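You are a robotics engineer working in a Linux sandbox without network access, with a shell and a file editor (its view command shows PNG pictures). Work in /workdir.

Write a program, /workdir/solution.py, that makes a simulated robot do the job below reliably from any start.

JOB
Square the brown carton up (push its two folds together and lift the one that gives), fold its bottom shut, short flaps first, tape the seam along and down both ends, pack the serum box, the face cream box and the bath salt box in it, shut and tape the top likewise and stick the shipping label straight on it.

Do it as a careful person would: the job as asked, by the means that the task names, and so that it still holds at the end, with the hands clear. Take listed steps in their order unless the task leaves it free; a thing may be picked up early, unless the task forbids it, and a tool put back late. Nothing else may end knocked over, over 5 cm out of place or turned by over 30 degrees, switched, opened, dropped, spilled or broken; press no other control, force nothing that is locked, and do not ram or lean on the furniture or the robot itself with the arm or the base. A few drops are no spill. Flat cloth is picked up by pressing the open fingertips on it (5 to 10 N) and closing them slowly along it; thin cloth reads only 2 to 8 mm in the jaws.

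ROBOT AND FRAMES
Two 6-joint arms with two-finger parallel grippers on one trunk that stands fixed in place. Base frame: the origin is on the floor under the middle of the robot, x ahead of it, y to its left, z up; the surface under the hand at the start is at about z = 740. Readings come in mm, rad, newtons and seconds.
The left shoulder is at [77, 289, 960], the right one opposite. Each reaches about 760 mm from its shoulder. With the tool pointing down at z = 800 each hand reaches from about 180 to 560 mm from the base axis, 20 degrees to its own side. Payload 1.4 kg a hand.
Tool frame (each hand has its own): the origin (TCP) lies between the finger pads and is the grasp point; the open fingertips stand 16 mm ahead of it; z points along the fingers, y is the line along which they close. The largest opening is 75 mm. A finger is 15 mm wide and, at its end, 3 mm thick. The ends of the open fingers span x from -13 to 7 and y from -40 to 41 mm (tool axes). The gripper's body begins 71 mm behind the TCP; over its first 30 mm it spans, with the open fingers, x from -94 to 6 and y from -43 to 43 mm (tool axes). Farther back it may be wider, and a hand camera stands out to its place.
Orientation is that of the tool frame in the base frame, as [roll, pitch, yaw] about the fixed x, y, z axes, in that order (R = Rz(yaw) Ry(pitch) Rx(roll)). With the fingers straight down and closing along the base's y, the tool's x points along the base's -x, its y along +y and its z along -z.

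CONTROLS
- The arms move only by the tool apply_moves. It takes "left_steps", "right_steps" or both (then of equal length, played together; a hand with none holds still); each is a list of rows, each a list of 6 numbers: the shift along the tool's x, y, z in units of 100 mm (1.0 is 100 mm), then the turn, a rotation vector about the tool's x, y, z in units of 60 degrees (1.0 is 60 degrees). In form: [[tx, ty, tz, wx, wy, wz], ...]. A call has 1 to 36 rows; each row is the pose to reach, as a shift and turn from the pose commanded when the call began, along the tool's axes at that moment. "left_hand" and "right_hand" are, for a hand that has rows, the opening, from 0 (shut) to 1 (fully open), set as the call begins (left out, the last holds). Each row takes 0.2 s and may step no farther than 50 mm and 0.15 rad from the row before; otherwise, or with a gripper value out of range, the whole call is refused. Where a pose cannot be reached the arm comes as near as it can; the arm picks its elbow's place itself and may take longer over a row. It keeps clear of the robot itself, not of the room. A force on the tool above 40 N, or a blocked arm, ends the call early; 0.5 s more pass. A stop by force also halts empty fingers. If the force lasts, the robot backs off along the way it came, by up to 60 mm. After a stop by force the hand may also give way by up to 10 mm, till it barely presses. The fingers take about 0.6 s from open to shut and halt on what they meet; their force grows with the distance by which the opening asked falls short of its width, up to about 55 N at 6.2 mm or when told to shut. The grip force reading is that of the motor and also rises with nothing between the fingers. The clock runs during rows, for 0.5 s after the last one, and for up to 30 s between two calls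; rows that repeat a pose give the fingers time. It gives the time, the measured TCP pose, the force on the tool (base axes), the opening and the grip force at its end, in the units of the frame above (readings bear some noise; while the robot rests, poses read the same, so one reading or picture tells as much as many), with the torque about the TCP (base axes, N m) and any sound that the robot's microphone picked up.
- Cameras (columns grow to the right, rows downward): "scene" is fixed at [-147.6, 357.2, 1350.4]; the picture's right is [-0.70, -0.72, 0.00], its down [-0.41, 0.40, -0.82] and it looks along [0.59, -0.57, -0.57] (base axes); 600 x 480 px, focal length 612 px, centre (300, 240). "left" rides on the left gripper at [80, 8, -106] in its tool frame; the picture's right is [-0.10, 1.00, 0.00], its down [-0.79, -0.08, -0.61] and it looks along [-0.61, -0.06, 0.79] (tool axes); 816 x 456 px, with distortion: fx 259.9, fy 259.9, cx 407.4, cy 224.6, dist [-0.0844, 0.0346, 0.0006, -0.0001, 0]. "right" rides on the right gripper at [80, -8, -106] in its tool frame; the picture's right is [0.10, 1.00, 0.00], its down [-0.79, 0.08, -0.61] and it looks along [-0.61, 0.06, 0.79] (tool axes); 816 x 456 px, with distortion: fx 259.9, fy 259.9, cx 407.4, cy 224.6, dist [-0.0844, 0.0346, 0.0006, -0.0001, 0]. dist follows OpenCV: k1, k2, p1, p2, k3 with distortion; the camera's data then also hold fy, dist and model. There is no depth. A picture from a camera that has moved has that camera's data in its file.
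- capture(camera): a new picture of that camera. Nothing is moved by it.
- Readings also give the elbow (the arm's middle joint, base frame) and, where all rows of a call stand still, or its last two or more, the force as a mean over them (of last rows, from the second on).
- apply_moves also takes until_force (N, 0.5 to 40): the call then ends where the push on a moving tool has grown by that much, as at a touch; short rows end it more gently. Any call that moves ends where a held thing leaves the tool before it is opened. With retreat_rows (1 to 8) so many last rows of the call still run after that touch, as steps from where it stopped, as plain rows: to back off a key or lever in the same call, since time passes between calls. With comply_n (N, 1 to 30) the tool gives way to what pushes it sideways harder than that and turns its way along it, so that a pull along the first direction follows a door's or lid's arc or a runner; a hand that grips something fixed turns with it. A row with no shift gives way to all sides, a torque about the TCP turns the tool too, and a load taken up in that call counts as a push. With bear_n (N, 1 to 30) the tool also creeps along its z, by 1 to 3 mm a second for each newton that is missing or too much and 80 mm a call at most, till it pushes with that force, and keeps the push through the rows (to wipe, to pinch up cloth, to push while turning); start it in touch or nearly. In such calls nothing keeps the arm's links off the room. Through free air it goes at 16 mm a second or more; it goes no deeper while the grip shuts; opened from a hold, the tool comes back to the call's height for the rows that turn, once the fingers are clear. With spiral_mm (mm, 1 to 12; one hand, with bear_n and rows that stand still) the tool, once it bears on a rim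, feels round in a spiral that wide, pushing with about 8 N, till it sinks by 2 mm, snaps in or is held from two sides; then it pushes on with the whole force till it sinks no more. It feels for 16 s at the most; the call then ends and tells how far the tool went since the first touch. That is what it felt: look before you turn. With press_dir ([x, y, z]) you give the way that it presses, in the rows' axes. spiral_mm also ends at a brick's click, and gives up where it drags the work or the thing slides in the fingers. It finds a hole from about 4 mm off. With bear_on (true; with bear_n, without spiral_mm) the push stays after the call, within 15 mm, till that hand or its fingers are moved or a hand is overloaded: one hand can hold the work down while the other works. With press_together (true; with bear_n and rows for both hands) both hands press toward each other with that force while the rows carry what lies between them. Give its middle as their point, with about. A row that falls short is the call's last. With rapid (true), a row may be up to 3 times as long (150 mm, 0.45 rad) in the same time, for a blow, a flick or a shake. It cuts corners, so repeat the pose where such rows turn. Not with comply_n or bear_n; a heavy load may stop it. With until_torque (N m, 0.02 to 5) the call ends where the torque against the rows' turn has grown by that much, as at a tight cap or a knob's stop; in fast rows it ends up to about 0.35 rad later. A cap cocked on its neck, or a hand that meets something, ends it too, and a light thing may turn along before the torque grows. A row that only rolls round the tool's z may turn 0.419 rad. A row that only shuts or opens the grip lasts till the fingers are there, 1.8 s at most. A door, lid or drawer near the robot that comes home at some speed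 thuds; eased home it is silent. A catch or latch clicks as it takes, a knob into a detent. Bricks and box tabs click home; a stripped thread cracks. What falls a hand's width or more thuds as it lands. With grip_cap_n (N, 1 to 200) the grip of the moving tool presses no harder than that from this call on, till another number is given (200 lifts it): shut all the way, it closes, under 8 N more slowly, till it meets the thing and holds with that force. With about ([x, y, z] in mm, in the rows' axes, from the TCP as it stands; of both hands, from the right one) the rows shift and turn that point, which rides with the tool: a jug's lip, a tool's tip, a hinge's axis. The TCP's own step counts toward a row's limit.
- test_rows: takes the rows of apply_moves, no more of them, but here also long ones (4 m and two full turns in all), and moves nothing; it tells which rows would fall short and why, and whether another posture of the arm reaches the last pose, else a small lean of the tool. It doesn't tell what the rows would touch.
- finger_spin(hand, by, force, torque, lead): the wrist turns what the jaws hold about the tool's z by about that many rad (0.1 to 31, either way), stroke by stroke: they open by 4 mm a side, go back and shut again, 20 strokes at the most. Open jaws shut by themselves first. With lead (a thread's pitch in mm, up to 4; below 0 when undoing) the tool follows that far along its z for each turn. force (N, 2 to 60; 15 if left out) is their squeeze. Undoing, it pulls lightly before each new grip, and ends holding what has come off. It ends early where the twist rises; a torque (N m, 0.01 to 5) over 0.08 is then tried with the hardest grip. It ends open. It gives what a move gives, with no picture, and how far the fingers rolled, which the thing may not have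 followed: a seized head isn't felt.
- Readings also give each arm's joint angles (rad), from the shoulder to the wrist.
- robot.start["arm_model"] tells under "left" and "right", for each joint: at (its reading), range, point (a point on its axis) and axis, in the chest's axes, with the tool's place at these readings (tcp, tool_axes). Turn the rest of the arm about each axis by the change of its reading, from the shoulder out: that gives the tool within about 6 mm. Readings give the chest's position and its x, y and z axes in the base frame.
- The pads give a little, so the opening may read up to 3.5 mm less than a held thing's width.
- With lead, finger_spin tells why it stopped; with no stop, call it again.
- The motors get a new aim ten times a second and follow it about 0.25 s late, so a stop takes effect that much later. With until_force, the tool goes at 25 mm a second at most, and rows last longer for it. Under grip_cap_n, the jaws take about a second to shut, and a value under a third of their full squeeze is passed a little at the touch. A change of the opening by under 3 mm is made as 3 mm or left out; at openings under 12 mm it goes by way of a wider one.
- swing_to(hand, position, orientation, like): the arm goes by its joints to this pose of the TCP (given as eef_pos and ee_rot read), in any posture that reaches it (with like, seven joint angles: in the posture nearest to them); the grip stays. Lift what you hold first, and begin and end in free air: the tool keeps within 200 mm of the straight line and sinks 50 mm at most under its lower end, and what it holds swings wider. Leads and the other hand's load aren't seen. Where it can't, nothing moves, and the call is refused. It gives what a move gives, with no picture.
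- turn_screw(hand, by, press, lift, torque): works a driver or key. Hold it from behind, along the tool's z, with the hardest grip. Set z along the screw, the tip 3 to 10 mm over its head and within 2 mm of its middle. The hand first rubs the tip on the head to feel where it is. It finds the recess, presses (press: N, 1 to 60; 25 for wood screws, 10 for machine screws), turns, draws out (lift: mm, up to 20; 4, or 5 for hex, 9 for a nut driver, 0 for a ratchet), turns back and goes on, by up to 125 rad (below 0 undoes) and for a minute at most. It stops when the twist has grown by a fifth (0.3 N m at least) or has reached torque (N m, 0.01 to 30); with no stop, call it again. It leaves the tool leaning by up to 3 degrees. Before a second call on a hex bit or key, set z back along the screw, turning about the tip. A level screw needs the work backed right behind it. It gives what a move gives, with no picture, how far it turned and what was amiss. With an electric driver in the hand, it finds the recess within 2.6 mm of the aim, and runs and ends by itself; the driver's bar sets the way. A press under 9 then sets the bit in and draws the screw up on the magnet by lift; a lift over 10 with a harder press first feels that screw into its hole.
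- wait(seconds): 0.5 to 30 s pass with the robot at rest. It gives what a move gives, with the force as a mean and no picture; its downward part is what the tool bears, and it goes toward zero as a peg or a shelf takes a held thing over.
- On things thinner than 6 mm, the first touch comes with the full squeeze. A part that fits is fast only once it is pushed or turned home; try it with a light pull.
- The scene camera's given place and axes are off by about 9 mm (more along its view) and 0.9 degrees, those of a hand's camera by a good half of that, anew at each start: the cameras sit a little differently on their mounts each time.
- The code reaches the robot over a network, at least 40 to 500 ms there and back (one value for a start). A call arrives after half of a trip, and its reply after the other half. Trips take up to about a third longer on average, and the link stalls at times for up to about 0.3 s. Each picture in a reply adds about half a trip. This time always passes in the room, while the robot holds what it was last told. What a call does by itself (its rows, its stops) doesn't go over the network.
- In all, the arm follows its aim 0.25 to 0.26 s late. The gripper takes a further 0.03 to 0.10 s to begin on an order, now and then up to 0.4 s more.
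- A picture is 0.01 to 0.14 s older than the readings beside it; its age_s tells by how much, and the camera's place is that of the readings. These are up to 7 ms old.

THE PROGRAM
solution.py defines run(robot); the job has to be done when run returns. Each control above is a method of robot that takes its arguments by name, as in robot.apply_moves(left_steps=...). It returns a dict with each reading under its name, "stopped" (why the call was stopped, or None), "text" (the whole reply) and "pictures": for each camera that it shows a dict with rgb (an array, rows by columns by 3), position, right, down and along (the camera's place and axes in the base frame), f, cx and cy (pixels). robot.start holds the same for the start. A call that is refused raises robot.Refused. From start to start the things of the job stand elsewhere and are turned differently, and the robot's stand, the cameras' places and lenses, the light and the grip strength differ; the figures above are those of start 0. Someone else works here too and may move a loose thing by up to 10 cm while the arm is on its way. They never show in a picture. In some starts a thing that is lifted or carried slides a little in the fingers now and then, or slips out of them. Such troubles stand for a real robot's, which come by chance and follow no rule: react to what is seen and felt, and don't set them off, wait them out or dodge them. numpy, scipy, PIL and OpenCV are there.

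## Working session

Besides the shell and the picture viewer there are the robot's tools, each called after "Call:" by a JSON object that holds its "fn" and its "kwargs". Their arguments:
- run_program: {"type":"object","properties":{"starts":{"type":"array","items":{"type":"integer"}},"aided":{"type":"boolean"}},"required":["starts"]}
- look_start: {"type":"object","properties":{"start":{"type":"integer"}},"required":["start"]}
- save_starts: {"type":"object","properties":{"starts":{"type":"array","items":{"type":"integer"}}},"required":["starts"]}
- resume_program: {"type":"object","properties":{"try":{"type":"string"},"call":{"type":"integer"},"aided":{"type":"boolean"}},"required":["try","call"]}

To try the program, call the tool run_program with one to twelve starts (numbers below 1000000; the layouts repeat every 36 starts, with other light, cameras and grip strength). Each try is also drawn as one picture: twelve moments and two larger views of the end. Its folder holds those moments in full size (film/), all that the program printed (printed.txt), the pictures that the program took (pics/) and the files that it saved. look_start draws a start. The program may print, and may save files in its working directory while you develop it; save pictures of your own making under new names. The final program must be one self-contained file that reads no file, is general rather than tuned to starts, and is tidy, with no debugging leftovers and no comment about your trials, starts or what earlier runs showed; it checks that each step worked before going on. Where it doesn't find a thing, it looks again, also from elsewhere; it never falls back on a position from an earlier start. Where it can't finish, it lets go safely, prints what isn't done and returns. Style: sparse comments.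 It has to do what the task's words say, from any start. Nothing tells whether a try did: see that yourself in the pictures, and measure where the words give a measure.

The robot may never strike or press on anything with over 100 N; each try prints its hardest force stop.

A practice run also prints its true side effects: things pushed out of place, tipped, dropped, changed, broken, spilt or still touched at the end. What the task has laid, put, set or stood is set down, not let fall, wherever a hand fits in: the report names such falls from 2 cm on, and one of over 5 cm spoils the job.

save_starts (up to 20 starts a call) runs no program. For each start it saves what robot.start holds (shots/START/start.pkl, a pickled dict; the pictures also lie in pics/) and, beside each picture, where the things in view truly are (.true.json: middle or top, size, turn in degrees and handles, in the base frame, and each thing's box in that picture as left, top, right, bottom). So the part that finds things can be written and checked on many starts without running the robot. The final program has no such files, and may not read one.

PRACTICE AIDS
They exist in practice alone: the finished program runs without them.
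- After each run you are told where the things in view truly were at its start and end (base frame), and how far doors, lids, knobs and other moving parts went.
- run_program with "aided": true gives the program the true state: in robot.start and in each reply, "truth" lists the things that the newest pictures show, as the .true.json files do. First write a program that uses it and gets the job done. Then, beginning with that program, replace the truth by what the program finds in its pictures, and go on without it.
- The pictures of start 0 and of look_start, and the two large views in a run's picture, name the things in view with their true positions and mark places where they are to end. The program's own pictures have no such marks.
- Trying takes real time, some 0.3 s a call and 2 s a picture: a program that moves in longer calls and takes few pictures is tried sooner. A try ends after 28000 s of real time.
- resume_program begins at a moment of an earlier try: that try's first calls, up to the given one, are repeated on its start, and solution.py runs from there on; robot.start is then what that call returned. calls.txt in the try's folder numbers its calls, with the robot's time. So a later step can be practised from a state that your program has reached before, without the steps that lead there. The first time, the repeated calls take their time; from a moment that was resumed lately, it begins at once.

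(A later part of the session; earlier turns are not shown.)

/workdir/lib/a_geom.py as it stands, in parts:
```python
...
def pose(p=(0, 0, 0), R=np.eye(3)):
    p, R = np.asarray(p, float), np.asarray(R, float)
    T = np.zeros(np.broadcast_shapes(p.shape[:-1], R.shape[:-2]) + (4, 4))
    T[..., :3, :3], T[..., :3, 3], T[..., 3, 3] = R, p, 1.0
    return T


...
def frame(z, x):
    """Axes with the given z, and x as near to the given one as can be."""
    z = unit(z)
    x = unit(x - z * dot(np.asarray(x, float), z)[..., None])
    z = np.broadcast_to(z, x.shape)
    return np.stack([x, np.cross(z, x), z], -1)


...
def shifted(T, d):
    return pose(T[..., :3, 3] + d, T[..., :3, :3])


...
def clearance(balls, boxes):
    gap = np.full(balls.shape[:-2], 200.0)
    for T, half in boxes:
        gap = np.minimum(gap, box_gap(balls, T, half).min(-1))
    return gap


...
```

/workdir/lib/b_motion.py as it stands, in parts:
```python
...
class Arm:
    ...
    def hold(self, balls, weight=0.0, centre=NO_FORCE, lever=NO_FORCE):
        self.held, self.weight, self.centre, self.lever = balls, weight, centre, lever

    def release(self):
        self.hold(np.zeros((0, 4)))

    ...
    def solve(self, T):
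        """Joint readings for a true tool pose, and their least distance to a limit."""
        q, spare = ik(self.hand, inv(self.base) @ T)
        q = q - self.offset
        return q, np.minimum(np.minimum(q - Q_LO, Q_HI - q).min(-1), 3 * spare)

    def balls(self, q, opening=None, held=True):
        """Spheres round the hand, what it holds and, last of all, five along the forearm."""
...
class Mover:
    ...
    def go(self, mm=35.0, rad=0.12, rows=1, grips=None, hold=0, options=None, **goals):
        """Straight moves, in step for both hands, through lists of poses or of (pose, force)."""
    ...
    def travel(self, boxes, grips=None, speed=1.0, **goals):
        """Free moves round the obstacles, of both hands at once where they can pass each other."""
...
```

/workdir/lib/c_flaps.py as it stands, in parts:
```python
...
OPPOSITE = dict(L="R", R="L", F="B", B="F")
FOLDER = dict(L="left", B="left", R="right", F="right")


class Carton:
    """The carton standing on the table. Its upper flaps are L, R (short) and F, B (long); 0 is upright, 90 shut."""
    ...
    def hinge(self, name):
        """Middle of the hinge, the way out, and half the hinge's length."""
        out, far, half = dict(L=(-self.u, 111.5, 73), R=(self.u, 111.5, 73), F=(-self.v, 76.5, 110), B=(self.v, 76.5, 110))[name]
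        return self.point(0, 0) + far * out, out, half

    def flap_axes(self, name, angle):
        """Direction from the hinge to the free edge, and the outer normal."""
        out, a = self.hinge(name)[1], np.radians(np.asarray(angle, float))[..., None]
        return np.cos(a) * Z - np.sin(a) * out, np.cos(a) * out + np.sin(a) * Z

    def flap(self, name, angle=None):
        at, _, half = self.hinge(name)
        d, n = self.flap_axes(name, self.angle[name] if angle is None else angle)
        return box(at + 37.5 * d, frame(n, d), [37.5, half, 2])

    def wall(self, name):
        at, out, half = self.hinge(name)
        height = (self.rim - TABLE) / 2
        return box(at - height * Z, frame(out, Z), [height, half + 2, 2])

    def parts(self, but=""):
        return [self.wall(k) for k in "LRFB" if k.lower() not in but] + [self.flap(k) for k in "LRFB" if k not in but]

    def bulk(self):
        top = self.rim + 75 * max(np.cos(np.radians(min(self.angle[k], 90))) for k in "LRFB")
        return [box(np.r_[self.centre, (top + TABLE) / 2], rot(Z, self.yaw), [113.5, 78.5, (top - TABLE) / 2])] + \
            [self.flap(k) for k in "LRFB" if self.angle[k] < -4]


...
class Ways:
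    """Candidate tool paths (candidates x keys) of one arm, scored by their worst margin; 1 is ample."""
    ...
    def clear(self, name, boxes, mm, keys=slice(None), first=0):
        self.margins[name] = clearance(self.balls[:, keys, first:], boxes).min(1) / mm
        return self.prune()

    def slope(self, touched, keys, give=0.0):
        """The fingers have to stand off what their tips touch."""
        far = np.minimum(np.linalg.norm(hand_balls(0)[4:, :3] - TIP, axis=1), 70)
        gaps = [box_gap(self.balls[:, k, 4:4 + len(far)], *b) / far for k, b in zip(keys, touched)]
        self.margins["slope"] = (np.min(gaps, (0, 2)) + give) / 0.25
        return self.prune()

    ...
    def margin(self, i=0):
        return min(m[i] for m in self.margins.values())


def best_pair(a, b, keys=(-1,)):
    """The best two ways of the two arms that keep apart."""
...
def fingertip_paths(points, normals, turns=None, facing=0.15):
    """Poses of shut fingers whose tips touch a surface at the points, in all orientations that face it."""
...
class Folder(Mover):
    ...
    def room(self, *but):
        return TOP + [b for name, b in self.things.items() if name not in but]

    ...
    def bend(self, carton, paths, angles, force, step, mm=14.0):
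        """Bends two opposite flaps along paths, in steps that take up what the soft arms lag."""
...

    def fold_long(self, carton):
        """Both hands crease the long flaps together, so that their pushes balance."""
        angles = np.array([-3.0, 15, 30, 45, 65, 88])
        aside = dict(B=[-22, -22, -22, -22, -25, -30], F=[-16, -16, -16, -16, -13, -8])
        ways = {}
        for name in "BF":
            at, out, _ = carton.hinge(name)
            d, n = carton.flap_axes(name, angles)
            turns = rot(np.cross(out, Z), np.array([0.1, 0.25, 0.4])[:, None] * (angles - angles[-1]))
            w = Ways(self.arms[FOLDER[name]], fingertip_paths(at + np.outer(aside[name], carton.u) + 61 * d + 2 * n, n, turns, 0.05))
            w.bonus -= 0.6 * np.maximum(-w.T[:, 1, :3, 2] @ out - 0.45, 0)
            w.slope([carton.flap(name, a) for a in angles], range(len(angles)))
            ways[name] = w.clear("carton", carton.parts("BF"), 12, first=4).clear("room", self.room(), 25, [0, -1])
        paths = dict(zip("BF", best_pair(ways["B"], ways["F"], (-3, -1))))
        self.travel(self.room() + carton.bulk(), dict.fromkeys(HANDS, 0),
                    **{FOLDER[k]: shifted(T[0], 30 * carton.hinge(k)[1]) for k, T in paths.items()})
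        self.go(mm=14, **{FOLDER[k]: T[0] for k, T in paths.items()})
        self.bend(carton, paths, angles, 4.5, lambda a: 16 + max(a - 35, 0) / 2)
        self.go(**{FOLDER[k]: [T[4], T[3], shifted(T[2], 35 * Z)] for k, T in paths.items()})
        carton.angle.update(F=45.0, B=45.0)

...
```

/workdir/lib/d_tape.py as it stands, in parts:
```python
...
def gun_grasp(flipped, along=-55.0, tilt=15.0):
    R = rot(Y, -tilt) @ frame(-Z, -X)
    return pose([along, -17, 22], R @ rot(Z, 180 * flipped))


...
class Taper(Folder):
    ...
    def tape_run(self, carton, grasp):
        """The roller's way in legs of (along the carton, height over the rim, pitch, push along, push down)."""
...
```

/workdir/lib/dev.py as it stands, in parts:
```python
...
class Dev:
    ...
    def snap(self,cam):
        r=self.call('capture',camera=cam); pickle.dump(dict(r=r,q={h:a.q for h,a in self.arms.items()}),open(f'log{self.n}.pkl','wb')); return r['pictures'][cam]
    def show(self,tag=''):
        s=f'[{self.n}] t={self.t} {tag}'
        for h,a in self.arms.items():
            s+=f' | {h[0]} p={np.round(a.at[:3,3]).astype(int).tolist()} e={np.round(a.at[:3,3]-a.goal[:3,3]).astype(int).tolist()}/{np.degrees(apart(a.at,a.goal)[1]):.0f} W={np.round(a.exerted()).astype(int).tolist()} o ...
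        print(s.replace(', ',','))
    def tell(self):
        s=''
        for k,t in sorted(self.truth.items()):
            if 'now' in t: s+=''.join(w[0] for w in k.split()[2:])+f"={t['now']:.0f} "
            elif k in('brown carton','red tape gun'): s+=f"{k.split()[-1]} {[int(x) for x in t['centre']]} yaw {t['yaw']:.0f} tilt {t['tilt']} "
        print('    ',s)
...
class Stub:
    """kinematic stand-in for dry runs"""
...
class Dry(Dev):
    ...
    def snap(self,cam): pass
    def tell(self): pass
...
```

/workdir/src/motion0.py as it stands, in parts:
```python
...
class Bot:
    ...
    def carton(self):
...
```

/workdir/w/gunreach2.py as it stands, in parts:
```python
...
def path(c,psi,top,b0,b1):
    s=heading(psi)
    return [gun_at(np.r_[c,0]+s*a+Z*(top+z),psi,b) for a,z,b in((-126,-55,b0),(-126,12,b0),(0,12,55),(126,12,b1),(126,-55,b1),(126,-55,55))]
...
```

View /workdir/runs/067_start19/film.png

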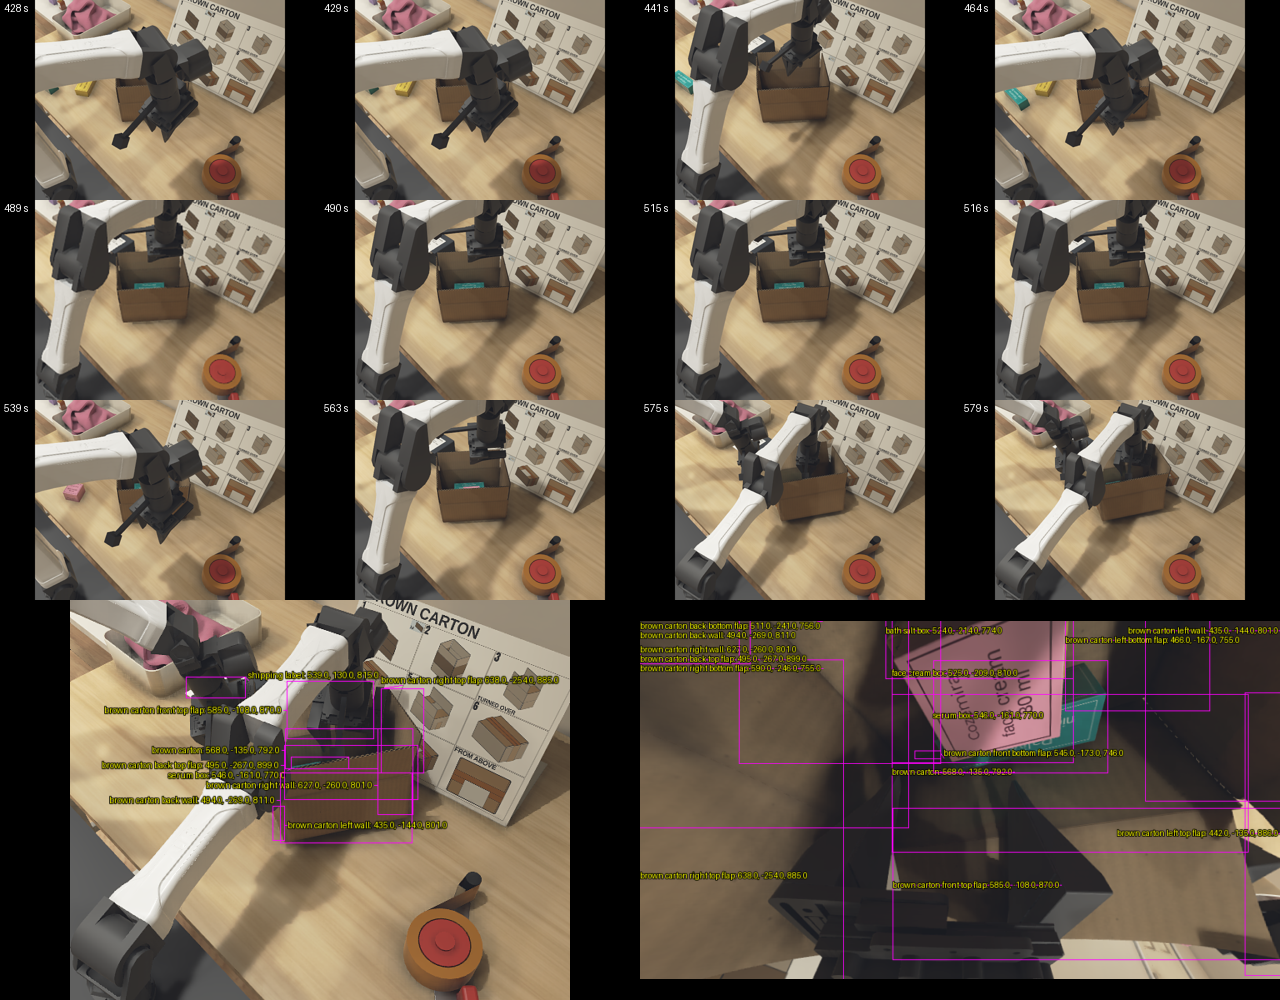

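```bash
cd /workdir; cat w/place1.py; cat w/lay.py; cat w/flip2.py | head -40; cat src/skills0.py | head -120
```

```text
import sys; sys.path.insert(0,'/workdir/lib')
from d_tape import *
L,Rr=Arm('left'),Arm('right'); L.aim=Rr.aim=np.array([.4,.3,1.5,1.2,1.57,0]); Rr.width=24
def setgrasp(g):
    D=inv(g); Rr.hold(np.c_[put(D,GUN_BALLS[:,:3]),GUN_BALLS[:,3]])
def test(c,g,far,spots=(-75,-40,0)):
    P=lambda u,up,beta: gun_at(c.point(u,0,up),-c.u,beta)@g
    start=np.array([P(150,-55,85),P(125,-55,85),P(115,15,85),P(20,15,85)])
    run=np.array([P(20,15,75),P(-40,15,(75+far[0])/2),P(-110,15,far[0]),P(-125,-55,far[0]),P(-125,-55,far[1]),P(-160,-55,far[1])])
    q,m=Rr.solve(run); m0=Rr.solve(start)[1].min(); gun=Rr.balls(q)
    tr=clearance(gun[:,:-3],TRUNK).min()
    if min(m0,m.min())<0.15 or tr<15: return None
    T=np.concatenate([fingertip_paths(c.point(u,56,3)[None],Z[None],facing=0.5) for u in spots])
    ql,ml=L.solve(T[:,0]); k=np.where(ml>0.25)[0][::3]
    if not len(k): return None
    B=L.balls(ql[k],0); far_=np.minimum(np.linalg.norm(hand_balls(0)[4:,:3]-TIP,axis=1),70)
    ok=(box_gap(B[:,4:4+len(far_)],*c.flap('B',90))/far_).min(1)>0.2
    if not ok.any(): return None
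    B=B[ok]; k=k[ok]
    gap=np.min([ball_gap(B[:,::2],gg[None]) for gg in gun],0)
    return gap.max(),m0,m.min(),tr
if __name__=='__main__':
  for rim in (916,847):
   for far in ((30,60),):
    g=gun_grasp(1); setgrasp(g)
    for yaw in (-90,-75,-60,-45,-30,-15):
        print('rim',rim,far,'yaw',yaw)
        for x in (340,400,460,520):
            row=[]
            for y in (-240,-180,-120,-60,0,60):
                r=test(Carton([x,y],yaw,rim),g,far); row.append('      .     ' if r is None else f'{r[0]:4.0f}/{r[1]:.1f}/{r[2]:.1f}')
            if any('/' in s for s in row): print('  x',x,' '.join(row))
import json,numpy as np,cv2,sys
sys.path.insert(0,'/workdir/src')
from base import *
def things(s):
    T={}
    for c in ['scene','left','right']:
        for t in json.load(open(f'/workdir/shots/{s}/pics/000_{c}.true.json'))['things']:
            T[t['name']]=t
    return T
def flat(T):
    if 'brown carton' in T:
        t=T['brown carton']; return np.array(t['centre'][:2]),t['yaw']
    if 'brown carton back wall' in T:
        t=T['brown carton back wall']; a=np.array(t['axis']); v=-a; yaw=np.degrees(np.arctan2(v[1],v[0]))-90
        return np.array(t['centre'][:2])-150*heading(yaw)[:2],yaw
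    return None,None
if __name__=='__main__':
    tiles=[];names={}
    k=0.19
    for s in range(36):
        T=things(s)
        im=np.full((int(750*k),int(1400*k),3),255,np.uint8)
        def px(P): P=np.asarray(P,float); return np.stack([(600-P[...,1])*k,(850-P[...,0])*k],-1).astype(np.int32)
        def rect(c,yaw,a0,a1,b0,b1,col,th=1):
            u=heading(yaw)[:2];v=heading(yaw+90)[:2]
            P=px([c+a*u+b*v for a,b in((a0,b0),(a1,b0),(a1,b1),(a0,b1))])
            cv2.fillPoly(im,[P],col) if th<0 else cv2.polylines(im,[P],True,col,th)
        for y in range(-600,601,300): cv2.line(im,tuple(px([100,y])),tuple(px([850,y])),(225,225,225) if y else (150,150,150))
        for x in range(200,801,200): cv2.line(im,tuple(px([x,-800])),tuple(px([x,600])),(225,225,225))
        c,yaw=flat(T)
        if c is not None:
            rect(c,yaw,-110,260,-126,126,(90,140,190),-1); rect(c,yaw,-110,110,-126,-50,(50,90,140),-1)
        for n,t in T.items():
            names[n]=names.get(n,0)+1
            if 'carton' in n and 'leaflet' not in n or 'size' not in t or 'centre' not in t: continue
            col={'serum box':(160,160,0),'face cream box':(200,100,255),'bath salt box':(0,200,230),'red tape gun':(0,0,255),'label feeder':(0,0,0),'shipping label':(0,160,0)}.get(n,(130,130,130))
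            a,b=t['size'][:2]; rect(np.array(t['centre'][:2]),t['yaw'],-a/2,a/2,-b/2,b/2,col,-1 if 'box' in n else 1)
        cv2.putText(im,str(s),(2,14),0,0.5,(0,0,0)); cv2.rectangle(im,(0,0),im.shape[1::-1],(0,0,0)); tiles.append(im)
    cv2.imwrite('/workdir/w/a.png',np.vstack([np.hstack(tiles[i:i+6]) for i in range(0,36,6)]))
    print({n:v for n,v in names.items() if 'flap' not in n})
import sys; sys.path.insert(0,'/workdir/lib')
from dev import *
from f_turn import *
class D(Dry,Turner): pass
b=D(Stub())
for c0,y0 in (((400,-180),-45),((460,-180),-45),((460,-260),-45),((400,-260),-45),((460,-260),-55)):
  for mid,yaw in (((490,c0[1]+20),-65),((490,c0[1]+20),-80)):
    w,*_=b.lay_ways(Carton(c0,y0,916),np.array(mid,float),yaw)
    print(c0,y0,mid,yaw,[({k:round(float(m[0]),1) for k,m in x.margins.items()},round(np.degrees(apart(x.T[0,1],x.T[0,3])[1]))) for x in w.values()],b.tip_ways(np.array(mid,float),yaw,Carton((460,c0[1]),-45,847),54).margin().round(1))
from motion0 import *
import itertools
def carton_pose(p,yaw,roll):
    """roll 0: lying, bottom toward -v; 90: bottom up; 180: lying, top toward -v; 270: upright"""
    u=heading(yaw); v=heading(yaw+90)
    return pose(p,rot(u,-roll)@np.column_stack([u,-Z,v]))
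def wall_grip(h,e,a,cam,dy=0,dz=0):
    """in carton frame; e: wrist direction angle from -z(bottom) toward -y"""
    n=-SIDE[h]*X
    w=-np.cos(np.radians(e))*Z-np.sin(np.radians(e))*Y
    R=frame(-np.cos(np.radians(a))*n-np.sin(np.radians(a))*w,w*cam)
    return tipped(n*113.5+dy*Y+dz*Z,R)
def lowest(K,ztop=126,zbot=126):
    P=np.array([[x,y,z] for x in(-113,113) for y in(-78.5,78.5) for z in(-zbot,ztop)])
    return put(K,P)[:,2].min()
def carry_path(a,b,n=8,clear=12,**ext):
    out=[]
    for s in np.linspace(0,1,n+1):
        x,y,yaw,roll=np.array(a)+(np.array(b)-np.array(a))*s
        K=carton_pose([x,y,0],yaw,roll); out.append(shifted(K,Z*(740+clear-lowest(K,**ext))))
    return [shifted(out[0],-clear*Z)]+out+[shifted(out[-1],-clear*Z)]
def best_grip(b,h,path,roll,dy=0,dz=0,emin=10):
    C=[]
    for e,a,cam in itertools.product(range(emin,130,10),(20,30,40,50),(1,-1)):
        if cam==1 and a>30: continue
        G=wall_grip(h,e-roll,a,cam,dy,dz)
        C.append((min(b.joints(h,K@G)[1] for K in path),e,a,cam))
    r,e,a,cam=max(C); print('grip',h,round(r,2),e,a,cam)
    return wall_grip(h,e-roll,a,cam,dy,dz)
def carry(b,path,G,f=7,open_=0.7,approach=True):
    out={h:-SIDE[h]*X for h in HANDS}
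    if approach:
        b.go(joint=True,grips={h:open_ for h in HANDS},**{h:shifted(path[0]@shifted(G[h],30*out[h]),90*Z) for h in HANDS})
        b.go(**{h:[path[0]@shifted(G[h],30*out[h]),path[0]@shifted(G[h],8*out[h])] for h in HANDS}); b.show('near')
    W=lambda K,h,f:(K@G[h],-f*K[:3,:3]@out[h])
    b.go(n=4,hold=2,**{h:[W(path[0],h,1),W(path[0],h,f)] for h in HANDS}); b.show('squeezed')
    b.go(mm=20,rad=0.1,hold=1,**{h:[W(K,h,f) for K in path[1:]] for h in HANDS}); b.show('down')
    b.go(n=3,**{h:[W(path[-1],h,0),path[-1]@shifted(G[h],25*out[h])] for h in HANDS})
    b.go(**{h:shifted(path[-1]@shifted(G[h],40*out[h]),60*Z) for h in HANDS})

def pivot(b,P,u,f=4,a=48,lean=(0.35,0.0),look=False):
    """P: list of (pivot middle, heading of u). Closed tips pinch both short walls."""
    def T(h,i,out=0):
        p,yaw=P[i]; u=heading(yaw); v=heading(yaw+90); n=-SIDE[h]*u
        l=lean[0] if i==0 else lean[1]
        R=frame(-n*np.cos(np.radians(a))-Z*np.sin(np.radians(a))+l*v,-v-0.3*n)
        return pose(p+n*(113.5+out)-R@np.array([6,0,16.]),R)
    F=lambda h,i,f: f*SIDE[h]*heading(P[i][1])
    b.go(joint=True,grips={h:0 for h in HANDS},**{h:shifted(T(h,0,30),90*Z) for h in HANDS})
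    b.go(**{h:[T(h,0,30),T(h,0,8)] for h in HANDS}); b.show('near')
    b.go(n=3,hold=1,**{h:[(T(h,0),F(h,0,1)),(T(h,0),F(h,0,f))] for h in HANDS}); b.show('squeezed')
    b.go(mm=15,hold=1,**{h:(T(h,1),F(h,1,f)) for h in HANDS}); b.show('mid')
    if look: b.look('right'); b.look('left'); b.carton()
    b.go(mm=15,hold=3,**{h:[(T(h,i),F(h,i,f)) for i in range(2,len(P)-1)] for h in HANDS}); b.show('up')
    if look: b.look('right'); b.carton()
    b.go(mm=8,hold=2,**{h:(T(h,-1),F(h,-1,f)) for h in HANDS}); b.show('down')
    b.go(n=3,**{h:[(T(h,-1),F(h,-1,0)),T(h,-1,25),shifted(T(h,-1,50),50*Z)] for h in HANDS})

from plan0 import *
def evalu(b,h,T,opening=0.0,extra=None):
    Tb=inv(b.base[h])@T
    B,room=balls(h,Tb,opening,extra); B=B.copy(); B[...,:3]=put(b.base[h],B[...,:3])
    return B,room-0.04

def pinch_pose(b,h,P,planes=True):
    """one tool orientation (in the frame that yaws with u) for the whole pivot path"""
    n0=SIDE[h]*Y   # outward when yaw=-90
    R0=np.array([frame(-n0*np.cos(a)-w*np.sin(a),w*c) for a in np.radians([8,15,22,30,38,46]) for w in [np.cos(e)*Z-np.sin(e)*X for e in np.radians(np.arange(-30,100,10))] for c in (1,-1)])
    Rs=np.array([rot(Z,yaw+90) for p,yaw in P]); N=Rs@n0
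    R=Rs[None]@R0[:,None]
    tips=hand_balls(0)[:4,:3]
    k=np.argmin(np.einsum('cij,nj,i->cn',R0,tips,n0),1)
    T=poses(np.array([p for p,_ in P])+113.5*N-np.einsum('cpij,cj->cpi',R,tips[k]),R)
    B,room=evalu(b,h,T)
    wall=(np.einsum('cpni,pi->cpn',B[...,:3]-np.array([p for p,_ in P])[:,None],N)-113.5-B[...,3])
    d=np.linalg.norm(B[...,:3]-T[...,None,:3,3],axis=-1)
    slope=(wall/d)[...,4:].min((1,2))
    low=(B[...,2]-B[...,3])[...,4:].min((1,2))-790
    corner=np.abs(R0[:,:,0]@n0)
    sc=np.minimum.reduce([room.min(1)/0.3,slope/0.3,low/15,corner/0.1])
    i=np.argmax(sc); print(h,'score',sc[i].round(2),'room',room.min(1)[i].round(2),'slope',slope[i].round(2),'low',low[i].round(),'z',R0[i][:,2].round(2),'x',R0[i][:,0].round(2))
    return T[i],N

def pivot(b,P,f=4,look=False):
    S={h:pinch_pose(b,h,P) for h in HANDS}
    T=lambda h,i,out=0: shifted(S[h][0][i],out*S[h][1][i])
    F=lambda h,i,f: -f*S[h][1][i]
    b.go(joint=True,grips={h:0 for h in HANDS},**{h:shifted(T(h,0,30),90*Z) for h in HANDS})
    b.go(**{h:[T(h,0,30),T(h,0,8)] for h in HANDS}); b.show('near')
    b.go(n=3,hold=1,**{h:[(T(h,0),F(h,0,1)),(T(h,0),F(h,0,f))] for h in HANDS}); b.show('squeezed')
    b.go(mm=15,hold=1,**{h:(T(h,1),F(h,1,f)) for h in HANDS}); b.show('mid')
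    if look: b.look('right'); b.look('left'); b.carton()
    b.go(mm=15,hold=3,**{h:[(T(h,i),F(h,i,f)) for i in range(2,len(P)-1)] for h in HANDS}); b.show('up')
    if look: b.look('right'); b.carton()
    b.go(mm=8,hold=2,**{h:(T(h,-1),F(h,-1,f)) for h in HANDS}); b.show('down')
    b.go(n=3,**{h:[(T(h,-1),F(h,-1,0)),T(h,-1,25),T(h,-1,50)] for h in HANDS})

def rel(b):
    """tips in the frames of the short walls: (out, along the wall toward the back, toward the top)"""
    t=b.truth; s=''
    for h in HANDS:
        try:
            w=t[f'brown carton {h} wall']; c=np.array(w['centre']); piv=np.array(w['pivot'])
            f=[k for k in (f'brown carton {h} top flap',f'brown carton {h} bottom flap') if k in t][0]
            kz=unit(np.array(t[f]['pivot'])-c)*(1 if 'top' in f else -1); ax=unit(w['axis']); kz=ax*np.sign(ax@kz)
            d=c-piv; d=unit(d-kz*(d@kz)); p=put(b.at(h),[1,0,16])-c
            s+=f' {h}: {np.round([abs(p@np.cross(d,kz)),-SIDE[h]*p@d,p@kz],0)}'
        except Exception as e: s+=f' {h}: ?'
    print('      ',s)

BODY=[(pose([0,0,700]),np.array([135,360,200.])),(pose([60,300,950]),np.array([60,60,60.])),(pose([60,-300,950]),np.array([60,60,60.]))]
def flap_grip(c,yaw,roll,pitch,gam,flip,du,bent=0,lift=0):
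    u=heading(yaw); v=heading(yaw+90); R=rot(u,-roll)
    p=R@(du*u-50.5*v+76.75*Z+rot(u,bent)@(-66*v))
    z0=rot(u,-pitch)@v; n=rot(u,-pitch)@Z
    z=rot(n,gam)@z0; y=n*flip
    K=carton_pose([0,0,0],yaw,roll)
    return pose(np.r_[c,740+lift-lowest(K)]+p,np.column_stack([np.cross(y,z),y,z]))
def tip_up(b,h,c0,y0,c1,y1,bent=0):
    c0,c1=np.array(c0,float),np.array(c1,float)
```

```bash
cd /workdir; python - <<'E'
import re
s=open('lib/c_flaps.py').read()
a=s.index('    def fold_long(self, carton):')
s=s[:a]+'''    def long_ways(self, carton):
        aside = dict(B=[-22, -22, -22, -22, -25, -30], F=[-16, -16, -16, -16, -13, -8])
        ways = {}
        for name in "BF":
            at, out, _ = carton.hinge(name)
            d, n = carton.flap_axes(name, LONG_ANGLES)
            turns = rot(np.cross(out, Z), np.array([0.1, 0.25, 0.4])[:, None] * (LONG_ANGLES - LONG_ANGLES[-1]))
            w = Ways(self.arms[FOLDER[name]], fingertip_paths(at + np.outer(aside[name], carton.u) + 61 * d + 2 * n, n, turns, 0.05))
            w.bonus -= 0.6 * np.maximum(-w.T[:, 1, :3, 2] @ out - 0.45, 0)
            w.slope([carton.flap(name, a) for a in LONG_ANGLES], range(len(LONG_ANGLES)))
            ways[name] = w.clear("carton", carton.parts("BF"), 12, first=4).clear("room", self.room(), 25, [0, -1])
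        return ways

    def fold_long(self, carton):
        """Both hands crease the long flaps together, so that their pushes balance."""
        paths = dict(zip("BF", best_pair(*self.long_ways(carton).values(), (-3, -1))))
        self.travel(self.room() + carton.bulk(), dict.fromkeys(HANDS, 0),
                    **{FOLDER[k]: shifted(T[0], 30 * carton.hinge(k)[1]) for k, T in paths.items()})
        self.go(mm=14, **{FOLDER[k]: T[0] for k, T in paths.items()})
        self.bend(carton, paths, LONG_ANGLES, 4.5, lambda a: 16 + max(a - 35, 0) / 2)
        self.go(**{FOLDER[k]: [T[4], T[3], shifted(T[2], 35 * Z)] for k, T in paths.items()})
        carton.angle.update(F=45.0, B=45.0)

    def short_ways(self, carton):
        grid = np.array(list(itertools.product((-12, 0, 12, 24, 36), (-8, 0, 8, 16), (-12, -6, 0, 6, 12), (-14, 0, 14), (-34, -24))), float)
        first, final, pitch, twist, aside = grid.T
        ways = {}
        for name in "LR":
            at, out, _ = carton.hinge(name)
            d, n = carton.flap_axes(name, SHORT_ANGLES)
            lean = first[:, None] + (final - first)[:, None] * SHORT_ANGLES / SHORT_ANGLES[-1]
            R = rot(Z, twist)[:, None] @ rot(np.cross(Z, out), lean) @ rot(out, pitch)[:, None] @ frame(-Z, -carton.v)
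            outward = np.sign(R[0, 0, :, 1] @ out)
            tips = np.tile(at + 58 * d + 3.5 * n, (len(grid), 1, 1))
            tips[:, -1] = at - 18 * out - 45 * Z - 29 * outward * R[:, -1, :, 1]
            T = pose(tips + aside[:, None, None] * carton.v - R @ (TIP - 39 * outward * Y), R)
            w = Ways(self.arms[FOLDER[name]], T, 75)
            w.bonus -= 0.01 * (np.abs(twist) + np.abs(final) + 2 * np.maximum(-first, 0))[w.index]
            ways[name] = w.clear("flaps", [carton.flap(k, -12) for k in "FB"], 14).clear("room", self.room(), 25, [0, -1])
            ways[name].grid = grid
        return ways

    def fold_short(self, carton):
        """Each open hand bends a short flap in with its inner finger, then pinches it toward its wall."""
        paths = dict(zip("LR", best_pair(*self.short_ways(carton).values(), (-3, -2))))
        normals = {k: carton.flap_axes(k, SHORT_ANGLES)[1] for k in paths}
        push = np.interp(SHORT_ANGLES, [0, 25, 128], [0, 3.2, 4.5])[:, None]
        self.travel(self.room() + carton.bulk(), dict.fromkeys(HANDS, 75), **{FOLDER[k]: shifted(T[0], 22 * normals[k][0]) for k, T in paths.items()})
        self.go(mm=12, **{FOLDER[k]: list(zip(T, -push * normals[k])) for k, T in paths.items()})
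        self.show('in')
        self.go(grips=dict.fromkeys(HANDS, 20), hold=6, options=dict(grip_cap_n=200), **{FOLDER[k]: (T[-1], -3 * Z) for k, T in paths.items()})
        self.show('pinched'); self.snap('scene'); self.tell()
        self.go(grips=dict.fromkeys(HANDS, 75), **{FOLDER[k]: [T[-1], T[-1], T[-1], T[-2], shifted(T[1], 40 * Z)] for k, T in paths.items()})
        carton.angle.update(L=91.0, R=91.0)
'''
s=s.replace('''FOLDER = dict(L="left", B="left", R="right", F="right")
''','''FOLDER = dict(L="left", B="left", R="right", F="right")
LONG_ANGLES = np.array([-3.0, 15, 30, 45, 65, 88])
SHORT_ANGLES = np.array([0.0, 25, 50, 75, 100, 128])
''')
open('lib/c_flaps.py','w').write(s)
E
cat > w/place2.py <<'E'
import sys; sys.path.insert(0,'/workdir/lib')
from dev import *
import c_flaps,d_tape,g_pack
from g_pack import *
c_flaps.DEBUG=d_tape.DEBUG=g_pack.DEBUG=False
class D(Dry,Packer): pass
b=D(Stub()); b.things={}
g=gun_grasp(1); Di=inv(g)
def ev(c):
    b.right.release()
    sw=b.short_ways(c); s=[w.margin() for w in sw.values()]
    b.right.hold(np.c_[put(Di,GUN_BALLS[:,:3]),GUN_BALLS[:,3]]); b.right.width=24
    run=b.tape_run(c,g); P=np.array([T for l in run.values() for T,_ in l]); q,m=b.right.solve(P)
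    tr=clearance(b.right.balls(q)[:,:-3],TRUNK).min()
    return s[0],s[1],m.min()/.25,tr/25
for rim in (847,916):
  for yaw in (-60,-52,-45,-37):
    print('rim',rim,'yaw',yaw)
    for x in (400,420,440,460):
        print('  x',x,'  '.join('%4.1f/%4.1f/%4.1f/%4.1f'%ev(Carton([x,y],yaw,rim)) for y in (-260,-220,-180,-140,-100)))
E
time python w/place2.py
```

```text
rim 847 yaw -60
  x 400  1.6/ 1.6/ 1.0/ 0.8   1.6/ 1.6/ 1.5/ 0.8   1.6/ 1.6/ 1.9/ 0.8   1.6/ 1.6/ 1.9/ 0.8   1.6/ 1.6/ 1.8/ 0.8
  x 420  1.6/ 1.6/ 1.1/ 1.2   1.6/ 1.6/ 1.6/ 1.6   1.6/ 1.6/ 2.1/ 1.6   1.6/ 1.6/ 2.1/ 1.6   1.6/ 1.6/ 2.0/ 1.6
  x 440  1.6/ 1.5/ 1.3/ 1.5   1.6/ 1.6/ 1.7/ 1.8   1.6/ 1.6/ 2.2/ 1.8   1.6/ 1.6/ 2.3/ 1.8   1.6/ 1.6/ 2.2/ 1.8
  x 460  1.6/ 1.2/ 1.4/ 1.9   1.6/ 1.4/ 1.9/ 2.1   1.6/ 1.5/ 2.4/ 2.1   1.6/ 1.5/ 2.4/ 2.1   1.6/ 1.5/ 2.3/ 2.1
rim 847 yaw -52
  x 400  1.2/ 1.6/ 0.5/ 0.1   1.5/ 1.6/ 1.0/ 0.2   1.6/ 1.6/ 1.4/ 0.2   1.6/ 1.6/ 2.0/ 0.2   1.6/ 1.6/ 2.1/ 0.2
  x 420  1.4/ 1.4/ 0.6/ 0.1   1.6/ 1.5/ 1.1/ 1.0   1.6/ 1.6/ 1.5/ 1.0   1.6/ 1.6/ 2.1/ 1.0   1.6/ 1.6/ 2.3/ 1.0
  x 440  1.5/ 1.1/ 0.7/ 0.2   1.6/ 1.3/ 1.2/ 1.4   1.6/ 1.4/ 1.7/ 1.7   1.6/ 1.5/ 2.2/ 1.7   1.6/ 1.5/ 2.5/ 1.7
  x 460  1.2/ 1.3/ 0.8/ 0.5   1.6/ 1.6/ 1.3/ 1.6   1.6/ 1.1/ 1.8/ 1.7   1.6/ 1.2/ 2.3/ 1.7   1.6/ 1.2/ 2.7/ 1.7
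rim 847 yaw -45
  x 400  1.7/ 1.4/ 0.0/-0.8   1.5/ 1.5/ 0.5/-0.2   1.5/ 1.6/ 1.0/-0.2   1.5/ 1.6/ 1.5/-0.2   1.5/ 1.6/ 2.0/-0.2
  x 420  1.8/ 1.1/ 0.0/-0.8   1.5/ 1.3/ 0.6/ 0.2   1.5/ 1.4/ 1.1/ 0.6   1.5/ 1.4/ 1.6/ 0.6   1.5/ 1.4/ 2.1/ 0.6
  x 440  1.8/ 1.5/ 0.1/-0.8   1.5/ 1.5/ 0.7/ 0.3   1.5/ 1.1/ 1.2/ 1.4   1.5/ 1.1/ 1.7/ 1.4   1.6/ 1.1/ 2.2/ 1.4
  x 460  1.2/ 1.4/ 0.2/-0.7   1.9/ 1.5/ 0.7/ 0.5   1.5/ 1.3/ 1.3/ 1.7   1.6/ 1.5/ 1.8/ 1.7   1.6/ 1.5/ 2.4/ 1.7
rim 847 yaw -37
  x 400  1.0/ 1.1/-0.5/-2.0   1.1/ 1.3/-0.1/-0.9   1.3/ 1.3/ 0.4/-0.4   1.5/ 1.4/ 1.0/-0.4   1.5/ 1.4/ 1.5/-0.4
  x 420  1.1/ 1.5/-0.5/-2.1   1.3/ 1.3/-0.1/-0.9   1.4/ 1.5/ 0.5/ 0.2   1.5/ 1.1/ 1.0/ 0.4   1.5/ 1.6/ 1.6/ 0.4
  x 440  1.0/ 1.4/-0.5/-2.2   1.4/ 1.5/-0.1/-0.9   1.5/ 1.5/ 0.5/ 0.2   1.5/ 1.3/ 1.1/ 0.9   1.5/ 1.3/ 1.6/ 0.9
  x 460  0.6/ 1.1/-0.5/-2.1   1.4/ 1.1/ 0.0/-0.8   1.5/ 1.2/ 0.6/ 0.3   1.5/ 1.2/ 1.2/ 1.5   1.5/ 1.1/ 1.7/ 1.5
rim 916 yaw -60
  x 400  1.6/ 1.4/ 1.8/ 2.2   1.6/ 1.4/ 2.0/ 2.2   1.6/ 1.4/ 1.9/ 2.2   1.6/ 1.4/ 1.9/ 2.2   1.6/ 1.3/ 1.8/ 2.2
  x 420  1.6/ 1.2/ 1.9/ 2.7   1.6/ 1.3/ 2.3/ 2.7   1.6/ 1.3/ 2.1/ 2.7   1.6/ 1.3/ 2.1/ 2.7   1.6/ 1.2/ 2.0/ 2.7
  x 440  0.9/ 1.1/ 2.0/ 3.3   1.6/ 1.1/ 2.5/ 3.3   1.6/ 1.1/ 2.4/ 3.3   1.6/ 1.1/ 2.3/ 3.3   1.6/ 1.0/ 2.2/ 3.3
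  x 460  0.5/ 0.8/ 2.1/ 3.5   1.6/ 0.9/ 2.6/ 4.0   1.6/ 0.9/ 2.6/ 4.0   1.6/ 0.9/ 2.4/ 4.0   1.6/ 0.8/ 2.3/ 4.0
rim 916 yaw -52
  x 400  1.2/ 1.2/ 1.3/ 2.0   1.4/ 1.3/ 1.8/ 2.0   1.6/ 1.3/ 2.2/ 2.0   1.6/ 1.3/ 2.2/ 2.0   1.6/ 1.3/ 2.1/ 2.0
  x 420  1.3/ 1.1/ 1.3/ 2.1   1.6/ 1.2/ 1.8/ 2.4   1.6/ 1.2/ 2.3/ 2.4   1.6/ 1.2/ 2.4/ 2.4   1.6/ 1.1/ 2.3/ 2.4
  x 440  0.6/ 0.9/ 1.3/ 2.1   1.6/ 1.0/ 1.8/ 2.9   1.6/ 1.0/ 2.4/ 2.9   1.6/ 1.0/ 2.6/ 2.9   1.6/ 0.9/ 2.5/ 2.9
  x 460  0.5/ 0.7/ 1.4/ 2.1   1.6/ 0.7/ 1.9/ 3.3   1.6/ 0.7/ 2.5/ 3.5   1.6/ 0.7/ 2.8/ 3.5   1.6/ 0.6/ 2.7/ 3.5
rim 916 yaw -45
  x 400  1.6/ 1.1/ 0.8/ 1.1   1.8/ 1.1/ 1.2/ 1.8   1.5/ 1.2/ 1.7/ 1.8   1.5/ 1.2/ 2.3/ 1.8   1.5/ 1.1/ 2.4/ 1.8
  x 420  0.9/ 1.0/ 0.8/ 1.0   1.9/ 1.0/ 1.2/ 2.0   1.5/ 1.0/ 1.7/ 2.2   1.5/ 1.0/ 2.3/ 2.2   1.5/ 0.9/ 2.6/ 2.2
  x 440  0.9/ 0.7/ 0.8/ 1.0   1.9/ 0.7/ 1.3/ 2.0   1.4/ 0.7/ 1.8/ 2.6   1.4/ 0.7/ 2.3/ 2.6   1.6/ 0.7/ 2.9/ 2.6
  x 460  0.3/ 0.5/ 0.9/ 1.0   1.9/ 0.6/ 1.3/ 2.1   1.4/ 0.6/ 1.8/ 3.2   1.6/ 0.5/ 2.4/ 3.2   1.6/ 0.2/ 3.0/ 3.2
rim 916 yaw -37
  x 400  1.0/ 1.0/ 0.5/ 0.0   1.1/ 1.1/ 0.7/ 0.9   1.3/ 1.1/ 1.1/ 1.8   1.5/ 1.0/ 1.6/ 1.8   1.5/ 1.0/ 2.2/ 1.8
  x 420  0.4/ 0.7/ 0.5/ 0.6   1.3/ 0.7/ 0.7/ 0.9   1.4/ 0.7/ 1.1/ 1.8   1.5/ 0.7/ 1.6/ 2.1   1.5/ 0.7/ 2.2/ 2.1
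  x 440  0.5/ 0.6/ 0.5/ 0.6   1.3/ 0.7/ 0.7/ 0.8   1.5/ 0.7/ 1.1/ 1.8   1.5/ 0.6/ 1.6/ 2.5   1.5/ 0.4/ 2.2/ 2.5
  x 460  0.1/-0.5/ 0.5/ 0.5   1.4/-0.2/ 0.8/ 0.8   1.6/-0.3/ 1.2/ 1.8   1.5/-0.7/ 1.7/ 3.0   1.5/-1.4/ 2.2/ 3.0
real	0m4.886s
user	0m4.541s
sys	0m0.356s
```

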